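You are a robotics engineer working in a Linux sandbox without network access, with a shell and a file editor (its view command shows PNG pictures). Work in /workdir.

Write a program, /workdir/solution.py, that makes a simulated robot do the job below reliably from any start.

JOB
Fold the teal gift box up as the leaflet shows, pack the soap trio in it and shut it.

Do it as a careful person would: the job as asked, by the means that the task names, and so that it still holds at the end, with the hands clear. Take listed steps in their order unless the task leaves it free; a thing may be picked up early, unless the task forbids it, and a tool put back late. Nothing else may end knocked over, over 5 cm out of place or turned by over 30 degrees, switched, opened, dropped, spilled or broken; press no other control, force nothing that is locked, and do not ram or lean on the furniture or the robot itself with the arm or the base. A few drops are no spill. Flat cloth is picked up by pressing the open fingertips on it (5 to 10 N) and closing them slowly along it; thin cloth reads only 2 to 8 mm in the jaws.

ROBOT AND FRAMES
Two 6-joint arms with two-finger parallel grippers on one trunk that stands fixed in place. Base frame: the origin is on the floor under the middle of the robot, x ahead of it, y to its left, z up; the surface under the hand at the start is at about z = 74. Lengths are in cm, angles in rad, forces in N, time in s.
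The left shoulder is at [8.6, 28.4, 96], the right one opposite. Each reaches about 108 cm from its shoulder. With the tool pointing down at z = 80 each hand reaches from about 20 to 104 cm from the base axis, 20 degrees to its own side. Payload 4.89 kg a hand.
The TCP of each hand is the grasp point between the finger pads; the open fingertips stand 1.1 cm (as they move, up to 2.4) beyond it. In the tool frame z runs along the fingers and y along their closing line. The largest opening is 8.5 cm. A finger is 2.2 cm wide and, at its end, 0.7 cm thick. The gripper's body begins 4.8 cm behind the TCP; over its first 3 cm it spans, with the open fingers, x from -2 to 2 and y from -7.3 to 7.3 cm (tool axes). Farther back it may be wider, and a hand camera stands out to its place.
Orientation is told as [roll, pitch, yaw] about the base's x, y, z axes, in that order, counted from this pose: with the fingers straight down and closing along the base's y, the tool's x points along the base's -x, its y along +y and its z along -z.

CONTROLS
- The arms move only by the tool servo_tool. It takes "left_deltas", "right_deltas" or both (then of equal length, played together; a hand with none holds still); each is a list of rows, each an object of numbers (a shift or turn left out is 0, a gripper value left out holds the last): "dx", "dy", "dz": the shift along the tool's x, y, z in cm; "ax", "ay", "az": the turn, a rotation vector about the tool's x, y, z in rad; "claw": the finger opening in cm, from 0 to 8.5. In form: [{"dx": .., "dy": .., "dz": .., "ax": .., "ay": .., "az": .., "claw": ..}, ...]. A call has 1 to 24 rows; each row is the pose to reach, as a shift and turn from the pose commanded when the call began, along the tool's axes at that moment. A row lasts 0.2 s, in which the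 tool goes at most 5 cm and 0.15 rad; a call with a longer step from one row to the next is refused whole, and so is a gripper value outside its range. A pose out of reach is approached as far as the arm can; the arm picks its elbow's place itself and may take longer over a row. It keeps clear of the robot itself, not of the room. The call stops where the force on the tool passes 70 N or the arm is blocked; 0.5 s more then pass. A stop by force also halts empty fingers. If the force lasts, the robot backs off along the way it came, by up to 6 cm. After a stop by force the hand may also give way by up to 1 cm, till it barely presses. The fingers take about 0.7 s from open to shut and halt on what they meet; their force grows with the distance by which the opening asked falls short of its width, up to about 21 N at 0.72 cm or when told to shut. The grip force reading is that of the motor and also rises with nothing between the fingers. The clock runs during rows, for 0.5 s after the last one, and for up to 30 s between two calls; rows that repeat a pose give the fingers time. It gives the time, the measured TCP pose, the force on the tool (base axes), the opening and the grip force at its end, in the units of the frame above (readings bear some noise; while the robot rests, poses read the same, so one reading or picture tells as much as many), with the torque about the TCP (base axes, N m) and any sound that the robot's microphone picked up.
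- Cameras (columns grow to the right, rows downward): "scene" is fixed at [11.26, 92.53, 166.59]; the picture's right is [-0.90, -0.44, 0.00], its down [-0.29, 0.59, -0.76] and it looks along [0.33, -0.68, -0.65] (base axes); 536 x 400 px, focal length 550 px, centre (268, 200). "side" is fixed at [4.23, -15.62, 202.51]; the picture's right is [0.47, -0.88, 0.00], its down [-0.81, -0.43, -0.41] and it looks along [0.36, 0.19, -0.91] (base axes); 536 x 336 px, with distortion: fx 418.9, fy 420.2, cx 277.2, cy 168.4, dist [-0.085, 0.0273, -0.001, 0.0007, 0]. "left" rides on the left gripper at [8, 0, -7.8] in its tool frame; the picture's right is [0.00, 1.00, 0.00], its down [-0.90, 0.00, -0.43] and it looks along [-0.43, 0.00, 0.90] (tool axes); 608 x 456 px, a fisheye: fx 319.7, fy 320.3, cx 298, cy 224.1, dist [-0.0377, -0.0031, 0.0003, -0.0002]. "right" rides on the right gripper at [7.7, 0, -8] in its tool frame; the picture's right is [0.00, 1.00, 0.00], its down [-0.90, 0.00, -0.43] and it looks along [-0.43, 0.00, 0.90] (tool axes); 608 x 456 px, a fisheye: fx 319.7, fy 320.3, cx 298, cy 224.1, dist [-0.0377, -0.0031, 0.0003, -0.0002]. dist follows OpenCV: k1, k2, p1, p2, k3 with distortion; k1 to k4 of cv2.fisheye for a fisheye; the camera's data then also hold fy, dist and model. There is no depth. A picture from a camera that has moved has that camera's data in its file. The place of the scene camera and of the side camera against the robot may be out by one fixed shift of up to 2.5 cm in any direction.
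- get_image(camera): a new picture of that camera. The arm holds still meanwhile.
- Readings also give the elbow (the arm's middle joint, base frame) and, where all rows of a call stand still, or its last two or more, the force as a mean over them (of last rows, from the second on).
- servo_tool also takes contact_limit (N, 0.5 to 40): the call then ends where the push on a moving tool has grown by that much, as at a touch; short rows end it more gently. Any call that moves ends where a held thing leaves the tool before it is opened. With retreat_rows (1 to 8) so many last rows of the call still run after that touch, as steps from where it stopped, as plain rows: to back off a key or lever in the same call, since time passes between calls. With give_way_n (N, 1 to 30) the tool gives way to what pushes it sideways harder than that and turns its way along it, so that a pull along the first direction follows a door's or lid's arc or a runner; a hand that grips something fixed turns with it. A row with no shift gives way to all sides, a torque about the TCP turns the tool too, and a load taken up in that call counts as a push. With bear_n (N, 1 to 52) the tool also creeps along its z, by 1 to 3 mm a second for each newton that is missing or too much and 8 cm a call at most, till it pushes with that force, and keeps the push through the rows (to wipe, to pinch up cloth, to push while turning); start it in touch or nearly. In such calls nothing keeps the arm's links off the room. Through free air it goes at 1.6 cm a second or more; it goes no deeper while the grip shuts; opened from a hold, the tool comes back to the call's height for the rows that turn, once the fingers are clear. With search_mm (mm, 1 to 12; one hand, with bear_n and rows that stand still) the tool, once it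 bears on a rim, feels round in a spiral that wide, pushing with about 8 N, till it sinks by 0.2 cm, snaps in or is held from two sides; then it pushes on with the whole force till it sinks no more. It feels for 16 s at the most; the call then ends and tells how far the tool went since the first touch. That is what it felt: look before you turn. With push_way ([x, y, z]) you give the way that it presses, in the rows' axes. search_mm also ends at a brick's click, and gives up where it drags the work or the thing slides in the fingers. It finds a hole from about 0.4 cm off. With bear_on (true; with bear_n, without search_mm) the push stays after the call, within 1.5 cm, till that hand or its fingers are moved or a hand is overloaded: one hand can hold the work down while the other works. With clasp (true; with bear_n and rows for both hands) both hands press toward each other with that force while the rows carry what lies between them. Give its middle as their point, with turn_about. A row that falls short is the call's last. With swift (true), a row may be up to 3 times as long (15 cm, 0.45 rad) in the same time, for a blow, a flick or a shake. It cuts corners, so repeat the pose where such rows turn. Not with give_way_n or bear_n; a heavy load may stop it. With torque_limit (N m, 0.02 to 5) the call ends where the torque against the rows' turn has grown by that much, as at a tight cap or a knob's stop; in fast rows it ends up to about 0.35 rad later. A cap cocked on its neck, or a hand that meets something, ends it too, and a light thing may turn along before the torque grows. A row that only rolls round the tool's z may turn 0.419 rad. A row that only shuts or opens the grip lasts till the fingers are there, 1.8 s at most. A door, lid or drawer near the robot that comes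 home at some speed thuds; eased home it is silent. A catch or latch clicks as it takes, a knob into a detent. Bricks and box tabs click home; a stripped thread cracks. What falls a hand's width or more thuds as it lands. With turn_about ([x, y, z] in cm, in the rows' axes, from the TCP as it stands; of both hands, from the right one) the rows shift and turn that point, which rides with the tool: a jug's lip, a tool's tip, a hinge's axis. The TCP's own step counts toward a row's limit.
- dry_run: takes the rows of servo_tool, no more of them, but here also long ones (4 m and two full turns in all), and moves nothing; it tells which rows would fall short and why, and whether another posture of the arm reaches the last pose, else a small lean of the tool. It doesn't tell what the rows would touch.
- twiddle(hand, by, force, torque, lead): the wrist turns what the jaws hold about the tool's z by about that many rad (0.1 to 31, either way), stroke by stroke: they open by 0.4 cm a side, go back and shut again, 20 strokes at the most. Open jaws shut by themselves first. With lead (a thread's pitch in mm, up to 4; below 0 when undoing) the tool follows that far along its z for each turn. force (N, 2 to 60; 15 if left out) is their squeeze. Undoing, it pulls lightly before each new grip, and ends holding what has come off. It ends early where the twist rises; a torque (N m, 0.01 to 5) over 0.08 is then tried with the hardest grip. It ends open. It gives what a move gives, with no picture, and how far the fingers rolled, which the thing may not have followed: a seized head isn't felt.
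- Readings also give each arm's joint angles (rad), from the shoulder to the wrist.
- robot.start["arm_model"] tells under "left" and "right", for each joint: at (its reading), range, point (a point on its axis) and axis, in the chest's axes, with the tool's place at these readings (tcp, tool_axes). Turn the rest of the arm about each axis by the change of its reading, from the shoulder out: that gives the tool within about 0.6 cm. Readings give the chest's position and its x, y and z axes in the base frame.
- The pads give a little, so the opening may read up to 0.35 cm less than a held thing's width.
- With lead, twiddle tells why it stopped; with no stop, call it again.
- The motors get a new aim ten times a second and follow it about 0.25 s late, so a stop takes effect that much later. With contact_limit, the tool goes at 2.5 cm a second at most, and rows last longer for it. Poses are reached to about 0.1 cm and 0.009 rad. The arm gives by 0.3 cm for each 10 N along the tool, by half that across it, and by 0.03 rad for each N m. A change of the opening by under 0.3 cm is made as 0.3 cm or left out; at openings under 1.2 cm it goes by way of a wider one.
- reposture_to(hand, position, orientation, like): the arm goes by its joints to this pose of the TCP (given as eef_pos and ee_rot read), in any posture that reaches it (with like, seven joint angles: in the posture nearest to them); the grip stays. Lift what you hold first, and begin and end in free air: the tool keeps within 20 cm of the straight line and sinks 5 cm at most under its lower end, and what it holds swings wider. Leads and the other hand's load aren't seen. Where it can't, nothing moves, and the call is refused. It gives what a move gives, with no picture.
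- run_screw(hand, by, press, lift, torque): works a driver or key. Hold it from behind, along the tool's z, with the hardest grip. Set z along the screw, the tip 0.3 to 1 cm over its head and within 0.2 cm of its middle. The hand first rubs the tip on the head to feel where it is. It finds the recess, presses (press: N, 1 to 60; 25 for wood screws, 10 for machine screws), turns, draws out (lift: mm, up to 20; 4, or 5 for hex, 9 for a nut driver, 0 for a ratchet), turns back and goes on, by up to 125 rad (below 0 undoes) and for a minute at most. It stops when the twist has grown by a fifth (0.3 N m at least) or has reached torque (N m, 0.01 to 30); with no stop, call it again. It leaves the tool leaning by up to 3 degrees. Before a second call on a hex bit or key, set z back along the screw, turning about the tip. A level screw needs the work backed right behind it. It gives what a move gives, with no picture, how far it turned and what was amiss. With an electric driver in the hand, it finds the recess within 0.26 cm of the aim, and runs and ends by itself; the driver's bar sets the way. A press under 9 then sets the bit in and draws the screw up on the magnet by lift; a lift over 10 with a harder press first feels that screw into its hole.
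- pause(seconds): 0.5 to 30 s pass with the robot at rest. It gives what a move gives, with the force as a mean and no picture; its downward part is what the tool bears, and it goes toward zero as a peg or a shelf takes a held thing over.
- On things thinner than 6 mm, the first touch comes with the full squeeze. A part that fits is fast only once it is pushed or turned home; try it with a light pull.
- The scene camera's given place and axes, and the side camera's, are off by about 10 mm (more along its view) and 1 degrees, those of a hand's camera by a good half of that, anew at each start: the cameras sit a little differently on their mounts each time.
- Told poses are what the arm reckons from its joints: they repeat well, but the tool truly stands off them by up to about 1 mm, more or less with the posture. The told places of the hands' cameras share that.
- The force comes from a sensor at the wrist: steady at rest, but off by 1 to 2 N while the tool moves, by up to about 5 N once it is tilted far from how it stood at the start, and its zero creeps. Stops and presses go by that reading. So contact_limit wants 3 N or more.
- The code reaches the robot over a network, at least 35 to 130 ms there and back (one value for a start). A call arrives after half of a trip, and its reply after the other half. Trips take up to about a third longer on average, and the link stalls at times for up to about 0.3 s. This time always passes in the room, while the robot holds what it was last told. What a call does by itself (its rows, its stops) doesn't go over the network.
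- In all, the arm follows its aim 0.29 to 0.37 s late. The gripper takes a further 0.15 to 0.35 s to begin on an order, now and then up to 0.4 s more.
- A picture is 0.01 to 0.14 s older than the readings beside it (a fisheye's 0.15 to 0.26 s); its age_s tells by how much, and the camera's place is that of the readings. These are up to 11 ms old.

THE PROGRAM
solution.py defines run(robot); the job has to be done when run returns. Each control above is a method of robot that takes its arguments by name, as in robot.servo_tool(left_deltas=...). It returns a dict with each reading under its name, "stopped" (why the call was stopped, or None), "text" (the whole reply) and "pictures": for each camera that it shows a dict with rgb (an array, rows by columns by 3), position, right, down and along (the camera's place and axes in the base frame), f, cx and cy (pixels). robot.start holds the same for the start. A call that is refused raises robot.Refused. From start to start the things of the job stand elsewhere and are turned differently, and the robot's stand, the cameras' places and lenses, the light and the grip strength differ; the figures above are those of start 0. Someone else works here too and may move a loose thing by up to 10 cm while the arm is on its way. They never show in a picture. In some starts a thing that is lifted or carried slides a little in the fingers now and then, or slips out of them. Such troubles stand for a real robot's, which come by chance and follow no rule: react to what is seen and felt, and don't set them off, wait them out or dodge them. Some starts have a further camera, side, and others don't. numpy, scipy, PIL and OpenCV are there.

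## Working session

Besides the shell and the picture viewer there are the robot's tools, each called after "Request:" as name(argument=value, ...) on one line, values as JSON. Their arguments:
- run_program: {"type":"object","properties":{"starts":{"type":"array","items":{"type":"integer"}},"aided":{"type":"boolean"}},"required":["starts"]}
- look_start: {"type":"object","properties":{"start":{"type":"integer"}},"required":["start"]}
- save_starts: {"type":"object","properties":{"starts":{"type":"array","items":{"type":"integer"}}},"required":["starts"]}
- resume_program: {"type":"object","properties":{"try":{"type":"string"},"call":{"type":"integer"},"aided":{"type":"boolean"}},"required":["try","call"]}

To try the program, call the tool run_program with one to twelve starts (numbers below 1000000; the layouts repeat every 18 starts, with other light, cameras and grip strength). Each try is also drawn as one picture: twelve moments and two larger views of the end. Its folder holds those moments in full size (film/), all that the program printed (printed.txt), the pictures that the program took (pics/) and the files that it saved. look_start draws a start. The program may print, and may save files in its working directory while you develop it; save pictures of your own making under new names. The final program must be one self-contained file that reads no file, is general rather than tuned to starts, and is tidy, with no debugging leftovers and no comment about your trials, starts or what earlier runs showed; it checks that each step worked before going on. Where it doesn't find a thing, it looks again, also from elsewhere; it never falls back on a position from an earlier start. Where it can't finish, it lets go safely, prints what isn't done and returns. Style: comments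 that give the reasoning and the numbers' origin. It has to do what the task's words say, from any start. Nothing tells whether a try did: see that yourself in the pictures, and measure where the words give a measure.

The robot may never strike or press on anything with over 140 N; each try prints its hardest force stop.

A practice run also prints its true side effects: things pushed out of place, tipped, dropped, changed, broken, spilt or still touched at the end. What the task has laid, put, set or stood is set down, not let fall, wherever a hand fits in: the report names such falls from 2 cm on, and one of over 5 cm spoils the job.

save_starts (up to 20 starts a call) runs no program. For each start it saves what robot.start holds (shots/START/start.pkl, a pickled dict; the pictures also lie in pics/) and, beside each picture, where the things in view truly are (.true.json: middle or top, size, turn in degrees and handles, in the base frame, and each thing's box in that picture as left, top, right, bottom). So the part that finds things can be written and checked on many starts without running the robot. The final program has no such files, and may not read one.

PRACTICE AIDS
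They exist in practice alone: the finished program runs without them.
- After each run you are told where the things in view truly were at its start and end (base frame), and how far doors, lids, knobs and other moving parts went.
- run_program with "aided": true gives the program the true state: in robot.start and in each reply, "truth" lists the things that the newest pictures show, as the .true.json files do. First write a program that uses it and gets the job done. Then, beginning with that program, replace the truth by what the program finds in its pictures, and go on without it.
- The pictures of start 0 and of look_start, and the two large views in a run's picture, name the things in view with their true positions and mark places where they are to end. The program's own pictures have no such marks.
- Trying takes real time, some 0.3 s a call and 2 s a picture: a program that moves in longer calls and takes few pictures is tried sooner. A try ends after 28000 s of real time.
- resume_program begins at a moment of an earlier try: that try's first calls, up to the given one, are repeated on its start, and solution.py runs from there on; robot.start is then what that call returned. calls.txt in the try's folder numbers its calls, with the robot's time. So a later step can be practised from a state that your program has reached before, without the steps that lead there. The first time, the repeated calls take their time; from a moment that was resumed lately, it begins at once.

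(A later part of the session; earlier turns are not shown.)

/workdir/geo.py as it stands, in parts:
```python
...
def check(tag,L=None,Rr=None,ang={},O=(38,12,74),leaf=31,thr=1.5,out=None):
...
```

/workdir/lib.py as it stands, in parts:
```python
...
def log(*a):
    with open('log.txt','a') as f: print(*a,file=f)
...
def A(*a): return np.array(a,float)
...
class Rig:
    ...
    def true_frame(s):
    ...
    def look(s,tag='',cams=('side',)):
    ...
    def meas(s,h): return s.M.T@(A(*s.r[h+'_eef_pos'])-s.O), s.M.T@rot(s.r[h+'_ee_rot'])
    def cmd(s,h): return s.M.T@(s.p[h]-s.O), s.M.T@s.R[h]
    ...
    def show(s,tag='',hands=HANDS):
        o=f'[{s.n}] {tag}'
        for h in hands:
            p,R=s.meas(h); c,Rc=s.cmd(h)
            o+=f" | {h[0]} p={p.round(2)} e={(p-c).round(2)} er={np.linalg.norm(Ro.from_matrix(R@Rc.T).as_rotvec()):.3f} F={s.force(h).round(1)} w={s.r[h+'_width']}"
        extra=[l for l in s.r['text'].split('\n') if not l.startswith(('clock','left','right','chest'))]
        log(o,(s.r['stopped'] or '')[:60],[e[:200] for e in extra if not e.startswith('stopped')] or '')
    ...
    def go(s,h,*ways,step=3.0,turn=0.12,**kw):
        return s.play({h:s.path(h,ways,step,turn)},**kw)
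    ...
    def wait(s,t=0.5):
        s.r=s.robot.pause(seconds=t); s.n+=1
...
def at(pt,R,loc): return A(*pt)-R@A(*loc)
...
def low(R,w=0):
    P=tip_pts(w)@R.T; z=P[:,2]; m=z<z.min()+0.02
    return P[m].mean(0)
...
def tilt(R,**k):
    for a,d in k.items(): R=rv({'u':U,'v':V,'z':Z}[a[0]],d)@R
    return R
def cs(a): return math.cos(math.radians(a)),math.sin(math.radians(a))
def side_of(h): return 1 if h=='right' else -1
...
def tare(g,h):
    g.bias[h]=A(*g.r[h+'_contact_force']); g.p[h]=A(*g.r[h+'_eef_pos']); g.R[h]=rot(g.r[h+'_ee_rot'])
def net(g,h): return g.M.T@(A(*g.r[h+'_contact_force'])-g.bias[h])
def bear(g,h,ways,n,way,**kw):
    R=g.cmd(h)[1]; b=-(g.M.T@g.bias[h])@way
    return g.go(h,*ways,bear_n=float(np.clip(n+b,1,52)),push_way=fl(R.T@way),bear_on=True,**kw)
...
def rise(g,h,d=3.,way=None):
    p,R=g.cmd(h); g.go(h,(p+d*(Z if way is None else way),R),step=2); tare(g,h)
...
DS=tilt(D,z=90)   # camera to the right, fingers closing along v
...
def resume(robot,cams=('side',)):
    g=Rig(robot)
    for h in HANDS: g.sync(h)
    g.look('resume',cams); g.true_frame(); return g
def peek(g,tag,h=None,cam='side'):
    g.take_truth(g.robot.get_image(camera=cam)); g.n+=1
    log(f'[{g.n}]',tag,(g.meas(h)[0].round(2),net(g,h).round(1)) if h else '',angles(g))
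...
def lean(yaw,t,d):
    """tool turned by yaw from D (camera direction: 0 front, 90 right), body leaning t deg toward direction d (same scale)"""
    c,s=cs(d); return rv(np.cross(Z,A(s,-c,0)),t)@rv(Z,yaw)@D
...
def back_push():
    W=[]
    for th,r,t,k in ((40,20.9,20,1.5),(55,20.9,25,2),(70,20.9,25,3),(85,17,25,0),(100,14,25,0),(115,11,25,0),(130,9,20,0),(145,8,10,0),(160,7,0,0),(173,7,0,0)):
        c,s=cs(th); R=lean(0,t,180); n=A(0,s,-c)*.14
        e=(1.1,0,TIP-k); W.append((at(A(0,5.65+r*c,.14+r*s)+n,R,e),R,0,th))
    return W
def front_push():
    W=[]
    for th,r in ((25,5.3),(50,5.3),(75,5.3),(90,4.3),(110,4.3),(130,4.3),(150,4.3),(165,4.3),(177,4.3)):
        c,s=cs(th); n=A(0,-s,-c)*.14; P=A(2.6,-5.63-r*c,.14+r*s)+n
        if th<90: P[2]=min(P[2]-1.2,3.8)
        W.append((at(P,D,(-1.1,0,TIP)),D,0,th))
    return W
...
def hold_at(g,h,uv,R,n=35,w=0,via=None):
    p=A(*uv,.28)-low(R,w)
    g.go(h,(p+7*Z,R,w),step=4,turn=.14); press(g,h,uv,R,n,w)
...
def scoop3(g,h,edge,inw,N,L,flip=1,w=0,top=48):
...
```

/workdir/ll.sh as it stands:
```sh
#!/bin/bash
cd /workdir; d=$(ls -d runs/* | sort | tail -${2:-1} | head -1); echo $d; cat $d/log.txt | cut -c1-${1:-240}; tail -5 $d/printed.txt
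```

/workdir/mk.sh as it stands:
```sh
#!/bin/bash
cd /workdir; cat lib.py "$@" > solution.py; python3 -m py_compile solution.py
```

```bash
cd /workdir && ./ll.sh 330
```

```text
runs/024_start1
[1] LOOK resume: ([39.9, 3.8, 74.2], -88.0, 0) F=0 B=0 LFe=0 RFe=0 LBe=0 RBe=0 Lo=0 Lt=0 Li=-0 Ro=0 Rt=-0 Ri=0 Lw=0
[5] hold | l p=[-3.37 16.72  2.36] e=[-0.29 -0.19  0.96] er=0.024 F=[ 0.4 -6.4 45.3] w=0.0  
 edge at 0.03 z 0.03 0.09 [-0.9 19.8 -0.1]
  a 16 adv 0.21 dz 1.28 C 17.9 T 5.8
  a 32 adv 0.87 dz 2.76 C 17.8 T 4.5
  a 48 adv 1.85 dz 3.79 C 14.4 T 4.0
[15] tuck (array([ 0.01, 21.94,  5.2 ]), array([ 0.3,  6.2, -0.7])) tuck=114
[17] tuck rest (array([11.97, 23.59, 13.67]), array([ 0.5,  0.5, -0.4])) tuck=57
v0 21.88831407222843
[22] hold | l p=[-2.84 -1.5   2.43] e=[-0.2  -0.09  0.72] er=0.016 F=[ 0.3 -0.5 34.8] w=0.0  
[24] pinched | r p=[ 0.03 21.87  3.16] e=[ 0.03 -0.02  0.06] er=0.007 F=[1.  0.5 0.9] w=0.28  
[25] pinched (array([ 0.03, 21.87,  3.16]), array([0.8, 0.1, 0.6])) tuck=90
[27] lift10 (array([ 0.05, 21.65,  5.87]), array([-2.4, -3.1, -2.1])) B=6 lid=5 tuck=78
[29] lift20 (array([ 0.05, 20.92,  8.54]), array([-1.7, -3.2, -3.3])) B=14 lid=9 tuck=68
[31] lift35 (array([ 0.06, 18.98, 12.29]), array([-2.9, -2.5, -4.3])) B=28 lid=10 tuck=52
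[33] lift50 (array([ 0.05, 16.08, 15.53]), array([-3.6, -2.5, -6. ])) B=43 lid=10 tuck=37
[35] lift70 (array([ 0.08, 11.18, 18.38]), array([-4.6, -1. , -7.2])) B=65 lid=8 tuck=18
[37] lift85 (array([ 0.09,  7.03, 19.32]), array([-4.8,  0.9, -8.6])) B=80 lid=7 tuck=3
[39] lift100 (array([ 0.1 ,  1.97, 19.02]), array([-6.2,  3.1, -8.5])) B=96 lid=6 tuck=4
[43] let go (array([ 0.17, 11.15, 25.5 ]), array([ 0.2, -0.6, -0.8])) B=50 lid=1 tuck=25
```

```bash
cd /workdir && cat >> lib.py <<'E'
def ways(W): return [w[:3] for w in W]
def do_front(g):
    h='right'
    p,R=g.cmd('left'); bear(g,'left',[(p,R)]*2,10,-Z); p=g.cmd('left')[0]
    bear(g,'left',[(p+6.5*V,R)],10,-Z,step=1); rise(g,'left',4)
    g.go(h,((16,-8,22),D,3),step=4,turn=.14)
    g.look('dragged',('side','right')); g.true_frame()
    hold_at(g,'left',(-1.5,3),lean(0,42,-105),45); g.show('hold',['left'])
    g.go(h,((10,-13,10),D,3),step=4,turn=.14)
    R,e,E=scoop3(g,h,(0,-10.93),V,21,5.3,w=3)
    v0=E[1]+5.3
    g.go(h,(at((0,v0-1.9,3.5),R,e),R),step=.7); peek(g,'front',h)
    g.go(h,((0,v0-8,7),R),((14,-10,14),R,0)); peek(g,'front rest',h)
def side_hold(g,h,n=25):
    s=side_of(h); R=lean(90*s,20,90*s)
    hold_at(g,h,(17.9*s,0),R,n,6)
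def do_walls(g,t=5):
    h='right'
    rise(g,'left',8); g.go('left',((-14,0,16),)); side_hold(g,'left')
    W=ways(back_push()); p=W[0][0]
    g.go(h,((20,10,24),D,0),((14,p[1]+1,22),W[0][1]),((0,p[1]+1,22),),(p+V,),step=4,turn=.14); tare(g,h)
    for k in (slice(0,3),slice(3,6),slice(6,9),slice(9,10)):
        g.go(h,*W[k],step=1.2); peek(g,'back',h)
    g.wait(t); peek(g,'held',h)
    g.go(h,*W[::-1][1:7],step=2); g.go(h,(g.cmd(h)[0]+A(0,6,10),),((18,8,26),D),step=3); peek(g,'back rest',h)
    W=ways(front_push()); p=W[0][0]
    g.go(h,((12,-12,14),D,0),(p+A(0,-1.2,4),),(p-1.2*V,),step=4,turn=.14); tare(g,h)
    for k in (slice(0,4),slice(4,7),slice(7,9)):
        g.go(h,*W[k],step=.8); peek(g,'front',h)
    g.wait(t); peek(g,'held',h)
    g.go(h,*W[::-1][1:6],step=1.5); g.go(h,(g.cmd(h)[0]+A(0,-3,2),),((14,-10,12),D),step=3); peek(g,'front rest',h)
E
cat > e1.py <<'E'
def run(robot):
    g=resume(robot)
    do_front(g); do_walls(g)
E
./mk.sh e1.py; tail -1 runs/024_start1/calls.txt
```

```text
67 94.8 s get_image
```

Request:
resume_program(try="024_start1", call=67, aided=true)

```text
start 1: the program ran to its end; ended at 186 s after 55 calls; force stops 0; side effects: soap box left inner is still touched; picture: runs/025_start1/film.png
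truly, at the start (base frame, cm): teal gift box middle [39.3, 22.1, 74.1], turned -88.0 degrees; soap trio middle [49.3, -8.7, 75.4], turned -147.0 degrees; teal gift box inside top [39.7, 22.1, 74.3], turned -88.0 degrees; teal gift box right lid wing middle [56.1, 12.5, 74.1], turned to 0.0 degrees (shut 90.0, open 0.0); teal gift box right back ear middle [47.8, 10.9, 74.1], turned to 0.0 degrees (shut 90.0, open 0.0); leaflet middle [81.5, 4.7, 87.3], turned -91.0 degrees; teal gift box left lid wing middle [55.5, 32.7, 74.1], turned to 0.0 degrees (shut 90.0, open 0.0); teal gift box left back ear middle [47.1, 33.8, 74.1], turned to 0.0 degrees (shut 90.0, open 0.0); teal gift box left inner wall middle [38.8, 40.0, 74.1], turned to 0.0 degrees (shut 90.0, open 0.0); teal gift box right inner wall middle [39.8, 4.2, 74.1], turned to 0.0 degrees (shut 90.0, open 0.0); teal gift box right wall top middle [39.7, 7.2, 74.1], turned to 0.0 degrees (shut 90.0, open 0.0); teal gift box left wall top middle [38.8, 37.1, 74.1], turned to 0.0 degrees (shut 90.0, open 0.0); teal gift box right outer wall middle [39.6, 10.1, 74.1], turned to -0.0 degrees (shut 90.0, open 0.0); teal gift box left outer wall middle [38.9, 34.1, 74.1], turned to -0.0 degrees (shut 90.0, open 0.0); teal gift box lid middle [55.7, 22.6, 74.1], turned to -0.0 degrees (shut 90.0, open 0.0); teal gift box back wall middle [47.6, 22.4, 74.1], turned to -0.0 degrees (shut 90.0, open 0.0)
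truly, at the end (base frame, cm): teal gift box middle [46.7, 3.7, 74.2], turned -89.0 degrees; soap trio middle [52.1, -31.1, 75.4], turned -90.0 degrees; teal gift box inside top [47.1, 3.7, 74.3], turned -89.0 degrees; teal gift box left inner wall middle [46.5, 21.7, 74.1], turned to 0.3 degrees (shut 90.0, open 0.0); teal gift box left wall top middle [46.6, 18.7, 74.1], turned to -0.2 degrees (shut 90.0, open 0.0); teal gift box left outer wall middle [46.6, 15.7, 74.2], turned to -0.0 degrees (shut 90.0, open 0.0); teal gift box left back ear middle [54.0, 14.7, 76.5], turned to -38.1 degrees (shut 90.0, open 0.0); teal gift box left front ear middle [38.6, 15.1, 75.2], turned to 0.1 degrees (shut 90.0, open 0.0); teal gift box right front ear middle [38.9, -7.8, 75.2], turned to 0.0 degrees (shut 90.0, open 0.0); teal gift box left lid wing middle [51.4, 13.9, 84.9], turned to 0.4 degrees (shut 90.0, open 0.0); teal gift box right wall top middle [46.9, -11.3, 74.2], turned to -0.2 degrees (shut 90.0, open 0.0); teal gift box right outer wall middle [46.9, -8.3, 74.2], turned to 0.2 degrees (shut 90.0, open 0.0); teal gift box right lid wing middle [51.6, -6.3, 84.9], turned to 0.1 degrees (shut 90.0, open 0.0); teal gift box right inner wall middle [46.9, -14.2, 74.2], turned to 0.2 degrees (shut 90.0, open 0.0); teal gift box front wall middle [38.7, 3.6, 75.2], turned to 23.8 degrees (shut 90.0, open 0.0); teal gift box back wall middle [52.6, 3.8, 76.8], turned to 85.5 degrees (shut 90.0, open 0.0)
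truly, parts that move: teal gift box right lid wing turns from 90 (shut) to 0 (open) degrees: 0 at the start, 0 to 0.1 on the way, 0.1 at the end; teal gift box right back ear turns from 90 (shut) to 0 (open) degrees: 0 at the start, -76.3 to 0 on the way, -38.1 at the end; teal gift box left lid wing turns from 90 (shut) to 0 (open) degrees: 0 at the start, 0 to 0.4 on the way, 0.4 at the end; teal gift box left back ear turns from 90 (shut) to 0 (open) degrees: 0 at the start, -76.3 to 0.1 on the way, -38.1 at the end; teal gift box left inner wall turns from 90 (shut) to 0 (open) degrees: 0 at the start, 0 to 0.3 on the way, 0.3 at the end; teal gift box right inner wall turns from 90 (shut) to 0 (open) degrees: 0 at the start, 0 to 0.2 on the way, 0.2 at the end; teal gift box right wall top turns from 90 (shut) to 0 (open) degrees: 0 at the start, -0.2 to 0 on the way, -0.2 at the end; teal gift box left wall top turns from 90 (shut) to 0 (open) degrees: 0 at the start, -0.2 to 0.4 on the way, -0.2 at the end
```

```bash
cd /workdir && ./ll.sh 330; tail -1 runs/025*/calls.txt
```

```text
runs/025_start1
[1] LOOK resume: ([39.9, 3.8, 74.1], -89.0, 0) F=0 B=50 LFe=0 RFe=0 LBe=0 RBe=0 Lo=0 Lt=0 Li=-0 Ro=0 lid=1 Lw=0 tuck=25
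[7] LOOK dragged: ([46.0, 3.7, 74.1], -91.0, 0) F=0 B=47 LFe=0 RFe=0 LBe=0 RBe=0 Lo=0 Lt=0 Li=-0 Ro=0 Rt=-0 lid=-0 Lw=0
[11] hold | l p=[-2.77  2.4   2.38] e=[-0.32 -0.1   1.03] er=0.016 F=[ -1.7 -11.5  46.9] w=0.0  
 edge at 0.16 z 0.02 0.03 [ -0.6 -17.   10.1]
  a 16 adv 0.42 dz 1.14 C 16.1 T 5.9
  a 32 adv 1.19 dz 2.68 C 21.0 T 6.6
  a 48 adv 2.28 dz 4.07 C 15.0 T 4.9
[21] front (array([ 0.  , -8.86,  6.89]), array([  6.2, -23.6,  29. ])) F=59 B=47
[23] front rest (array([  2.33, -12.65,   8.18]), array([ 0.2, -0.3, -0.5])) F=26 B=47
[32] back (array([-0.03, 13.69, 18.68]), array([0.2, 0.5, 0. ])) F=26 B=68 lid=2 tuck=26
[34] back (array([-0.03,  3.23, 11.9 ]), array([-0.5,  0.4,  1.6])) F=26 B=101 lid=28 tuck=26
[36] back (array([-0.09,  0.15,  5.97]), array([ 2.5, -8.2, 21.9])) F=25 B=141 LBe=-6 RBe=-6 lid=41 tuck=26
[38] back (array([-0.11, -0.22,  5.48]), array([  8.2, -12.3,  46.5])) F=16 B=147 LBe=-20 RBe=-20 lid=36 tuck=22
[40] held (array([-0.17, -0.43,  4.28]), array([  0.8, -10.7,  21.7])) F=12 B=162 LBe=-76 RBe=-76 lid=19 tuck=19
[43] back rest (array([18.04,  7.93, 25.88]), array([-0.6,  0.1,  0.4])) F=19 B=97 LBe=-38 RBe=-38 lid=19 tuck=22
[46] front (array([ 2.57, -6.84,  6.87]), array([ 0.1, -0.6, -0.6])) F=24 B=94 LBe=-38 lid=19 tuck=22
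[48] front (array([ 2.54, -2.97,  4.8 ]), array([-0.1, -0. , -0.1])) F=24 B=88 LBe=-38 lid=18
[50] front (array([ 2.58, -2.38,  2.93]), array([ 0.6, -0.4, -0.6])) F=24 B=86 LBe=-38 RBe=-38 lid=17
[52] held (array([ 2.59, -2.42,  2.88]), array([ 0.1, -0.3, -0.7])) F=24 B=86 LBe=-38 RBe=-38 lid=17
[55] front rest (array([ 13.96, -10.02,  11.97]), array([-0.1, -0.1, -0.8])) F=24 B=86 LBe=-38
122 186.4 s get_image
```

```bash
cd /workdir && cat >> lib.py <<'E'
def lidpose(C,th,dr=.25):
    c,s=cs(th); R=tilt(DS,u=max(0,th-85)*.5)
    return (at(C+(16.27+dr)*A(0,c,s),R,(0,0,2.96)),R)
def do_lift(g,v0):
    h='right'
    rise(g,'left',5); hold_at(g,'left',(-2,-2),lean(0,45,-75),35)
    P=A(0,v0,3.1)
    g.go(h,(P+9*Z+.4*V,DS,8.5),(P+.4*V,DS),step=3,turn=.14); tare(g,h)
    g.go(h,(P+.2*V,DS,6),(P+.1*V,DS,4),(P,DS,2),(P,DS,0),(P,DS,0),(P,DS,0)); g.show('pinched',[h])
    C=A(0,v0-16.27,.14)
    g.go(h,*[lidpose(C,th) for th in range(5,91,5)],step=1.5); peek(g,'lift',h)
    g.go(h,*[lidpose(C,th,.1) for th in range(80,45,-10)],step=3); peek(g,'neutral',h)
    rise(g,'left',3); g.go('left',((-14,-2,8),)); side_hold(g,'left'); peek(g,'side hold',h)
    g.go(h,*[lidpose(C,th) for th in range(55,121,5)],step=1.5); peek(g,'120',h)
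    g.go(h,*[lidpose(C,th) for th in (125,130,135,140,143)],step=1.5); peek(g,'143',h)
    g.wait(5); peek(g,'held',h)
    g.go(h,*[lidpose(C,th,.1) for th in range(135,74,-10)],step=3); p,R=g.cmd(h)
    g.go(h,(p,R,8.5),(p,R,8.5),(p+7*Z,R)); peek(g,'let go',h)
    p,R=g.cmd('left'); bear(g,'left',[(p,R)]*2,10,-Z); p=g.cmd('left')[0]
    bear(g,'left',[(p+10*V,R)],10,-Z,step=1.5); rise(g,'left',4)
    g.go(h,((16,-2,27),DS,0),((16,-8,22),D,0),step=4,turn=.14)
    g.look('dragged',('side','right')); g.true_frame()
def scoop4(g,h,edge,inw,N,L,R,top=48):
    """R: tool with a vertical side face toward inw"""
    e=R.T@low(R); e[0]=1.1*np.sign(R[:,0]@inw); E=A(edge[0],edge[1],0); z=None
    for k in range(3):
        g.go(h,(at(E-inw*.8+(6 if k==0 else 4)*Z,R,e),R,0),(at(E-inw*.8+.5*Z,R,e),R),(at(E-inw*.8+.5*Z,R,e),R),turn=.14); tare(g,h)
        if z is None:
            g.go(h,(at(E-inw*.8-.5*Z,R,e),R),step=.1,contact_limit=3); z=g.meas(h)[0][2]
        p=at(E-inw*.8,R,e); p[2]=z-.3
        g.go(h,(p,R),(p+.7*inw,R),step=.4); p=p+.7*inw
        bear(g,h,[(p,R)]*5,N,inw); p=g.meas(h)[0]; log(' edge at',((p+R@e-E)@inw).round(2),'z',round(z+(R@e)[2],2),(p+R@e)[2].round(2),net(g,h).round(1))
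        a0=0; ok=True
        for a in (16,32,top):
            c0,s0=cs(a0); c1,s1=cs(a); cm,sm=cs((a+a0)/2)
            bear(g,h,[(g.cmd(h)[0]+L*(inw*(c0-c1)+Z*(s1-s0))+Z*(.1 if a0==0 else 0),R)],N if a<40 else .8*N,inw*cm-Z*sm,step=.35)
            F=-net(g,h); q=g.meas(h)[0]-p
            log('  a %d adv %.2f dz %.2f C %.1f T %.1f'%(a,q@inw,q[2],F@(inw*c1-Z*s1),F@(inw*s1+Z*c1))); a0=a
            if F@inw<2: ok=False; break
        if ok: return e,p+R@e
        g.go(h,(g.cmd(h)[0]+2*Z,R)); N+=3
    raise RuntimeError('scoop')
RF=lean(0,20,90); HF=lean(0,42,-90); HFP=(.5,1.5)
def front_ways(v0,e):
    W=[]
    for th,r in ((70,3.2),(90,3.6),(110,4.0),(125,4.2),(135,4.2),(143,4.2)):
        c,s=cs(th); W.append((at(A(2.7,v0-r*c-.14*s,.14+r*s-.14*c)+(V*-.6 if th==70 else 0),RF,e),RF,0,th))
    return W
def do_front(g):
    h='right'
    hold_at(g,'left',HFP,HF,45); g.show('hold',['left'])
    g.go(h,((10,-13,10),RF,0),step=4,turn=.14)
    e,E=scoop4(g,h,(2.7,-10.93),V,21,5.3,RF)
    W=ways(front_ways(E[1]+5.3,e))
    g.go(h,*W[:3],step=.7); peek(g,'front',h)
    g.go(h,*W[3:],step=.7); peek(g,'front',h); g.wait(5); peek(g,'held',h)
    g.go(h,*W[::-1][1:],step=1.5); g.go(h,((4,-12,7),),((14,-12,12),)); peek(g,'front rest',h)
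E
cat > t.py <<'E'
from geo import *
def holdpose(uv,R,w=0): return (A(*uv,.3)-low(R,w),R,w)
O=(42,0,74); e=RF.T@low(RF); e[0]=-1.1
L=holdpose(HFP,HF)
check('s',L,(at((2.7,-11,0),RF,e),RF,0),{'B':72},O=O,leaf=22)
for w in front_ways(-5.63,e): check('fp%d'%w[3],L,w[:3],{'F':w[3],'B':72},O=O,leaf=22,thr=.8)
O=(32,0,74); C=A(0,5.65,.14)
check('90',holdpose((-2,-2),lean(0,45,-75)),lidpose(C,90)+(.3,),{'B':90},O=O)
for th in (120,143): check('l',holdpose((-17.9,0),lean(-90,20,-90),6),lidpose(C,th)+(.3,),{'B':th,'tuck':-(th-90)/2},O=O)
E
cat > tt.sh <<'E'
python3 t.py | sed 's/ (floor:[-0-9.]*)//; s/grip-grip/gg/; s/grip-arm/ga/; s/arm-arm/aa/'
E
chmod +x tt.sh; ./tt.sh; grep -n . runs/024_start1/calls.txt | sed -n 38,43p
cat > e1.py <<'E'
def run(robot):
    g=resume(robot)
    do_lift(g,21.89); do_front(g)
E
./mk.sh e1.py
```

```text
s: l[ floor:1.2 B:1.1 lid:0.3 (lid:0.3) Lw:0.3] r[ (F:-0.1)] gg 3.7 ga 9.0 aa 12.6
fp70: l[ lid:0.3 (lid:0.3) Lw:0.3] r[ F:0.8 (F:-0.1)] gg 4.2 ga 7.2 aa 11.7
fp90: l[ lid:0.3 (lid:0.3) Lw:0.3] r[ (F:-0.0)] gg 4.4 ga 6.6 aa 11.4
fp110: l[ lid:0.3 (lid:0.3) Lw:0.3] r[ (F:0.0)] gg 3.1 ga 6.0 aa 11.1
fp125: l[ lid:0.3 (lid:0.3) Lw:0.3] r[ (F:-0.0)] gg 2.0 ga 5.5 aa 10.6
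fp135: l[ lid:0.3 (lid:0.3) Lw:0.3] r[ (F:-0.0)] gg 1.4 ga 5.1 aa 10.3
fp143: l[ F:0.8 lid:0.3 (lid:0.3) Lw:0.3] r[ (F:-0.0)] gg 1.0 ga 4.9 aa 10.0
90: l[ lim 0.23 floor:1.0 beam:2.6] r[ tuck:0.3 (tuck:-0.2)] gg 7.5 ga 10.1 aa 14.3
l: l[ lim 0.15 (Li:0.0)] r[ tuck:0.2 (tuck:-0.2)] gg 13.7 ga 13.3 aa 16.1
l: l[ lim 0.15 (Li:0.0)] r[ tuck:0.2 (tuck:-0.3)] gg 13.7 ga 13.5 aa 16.0
38:38 54.4 s servo_tool
39:39 54.5 s get_image
40:40 56.6 s servo_tool
41:41 56.7 s get_image
42:42 58.1 s servo_tool
43:43 59.9 s servo_tool
```

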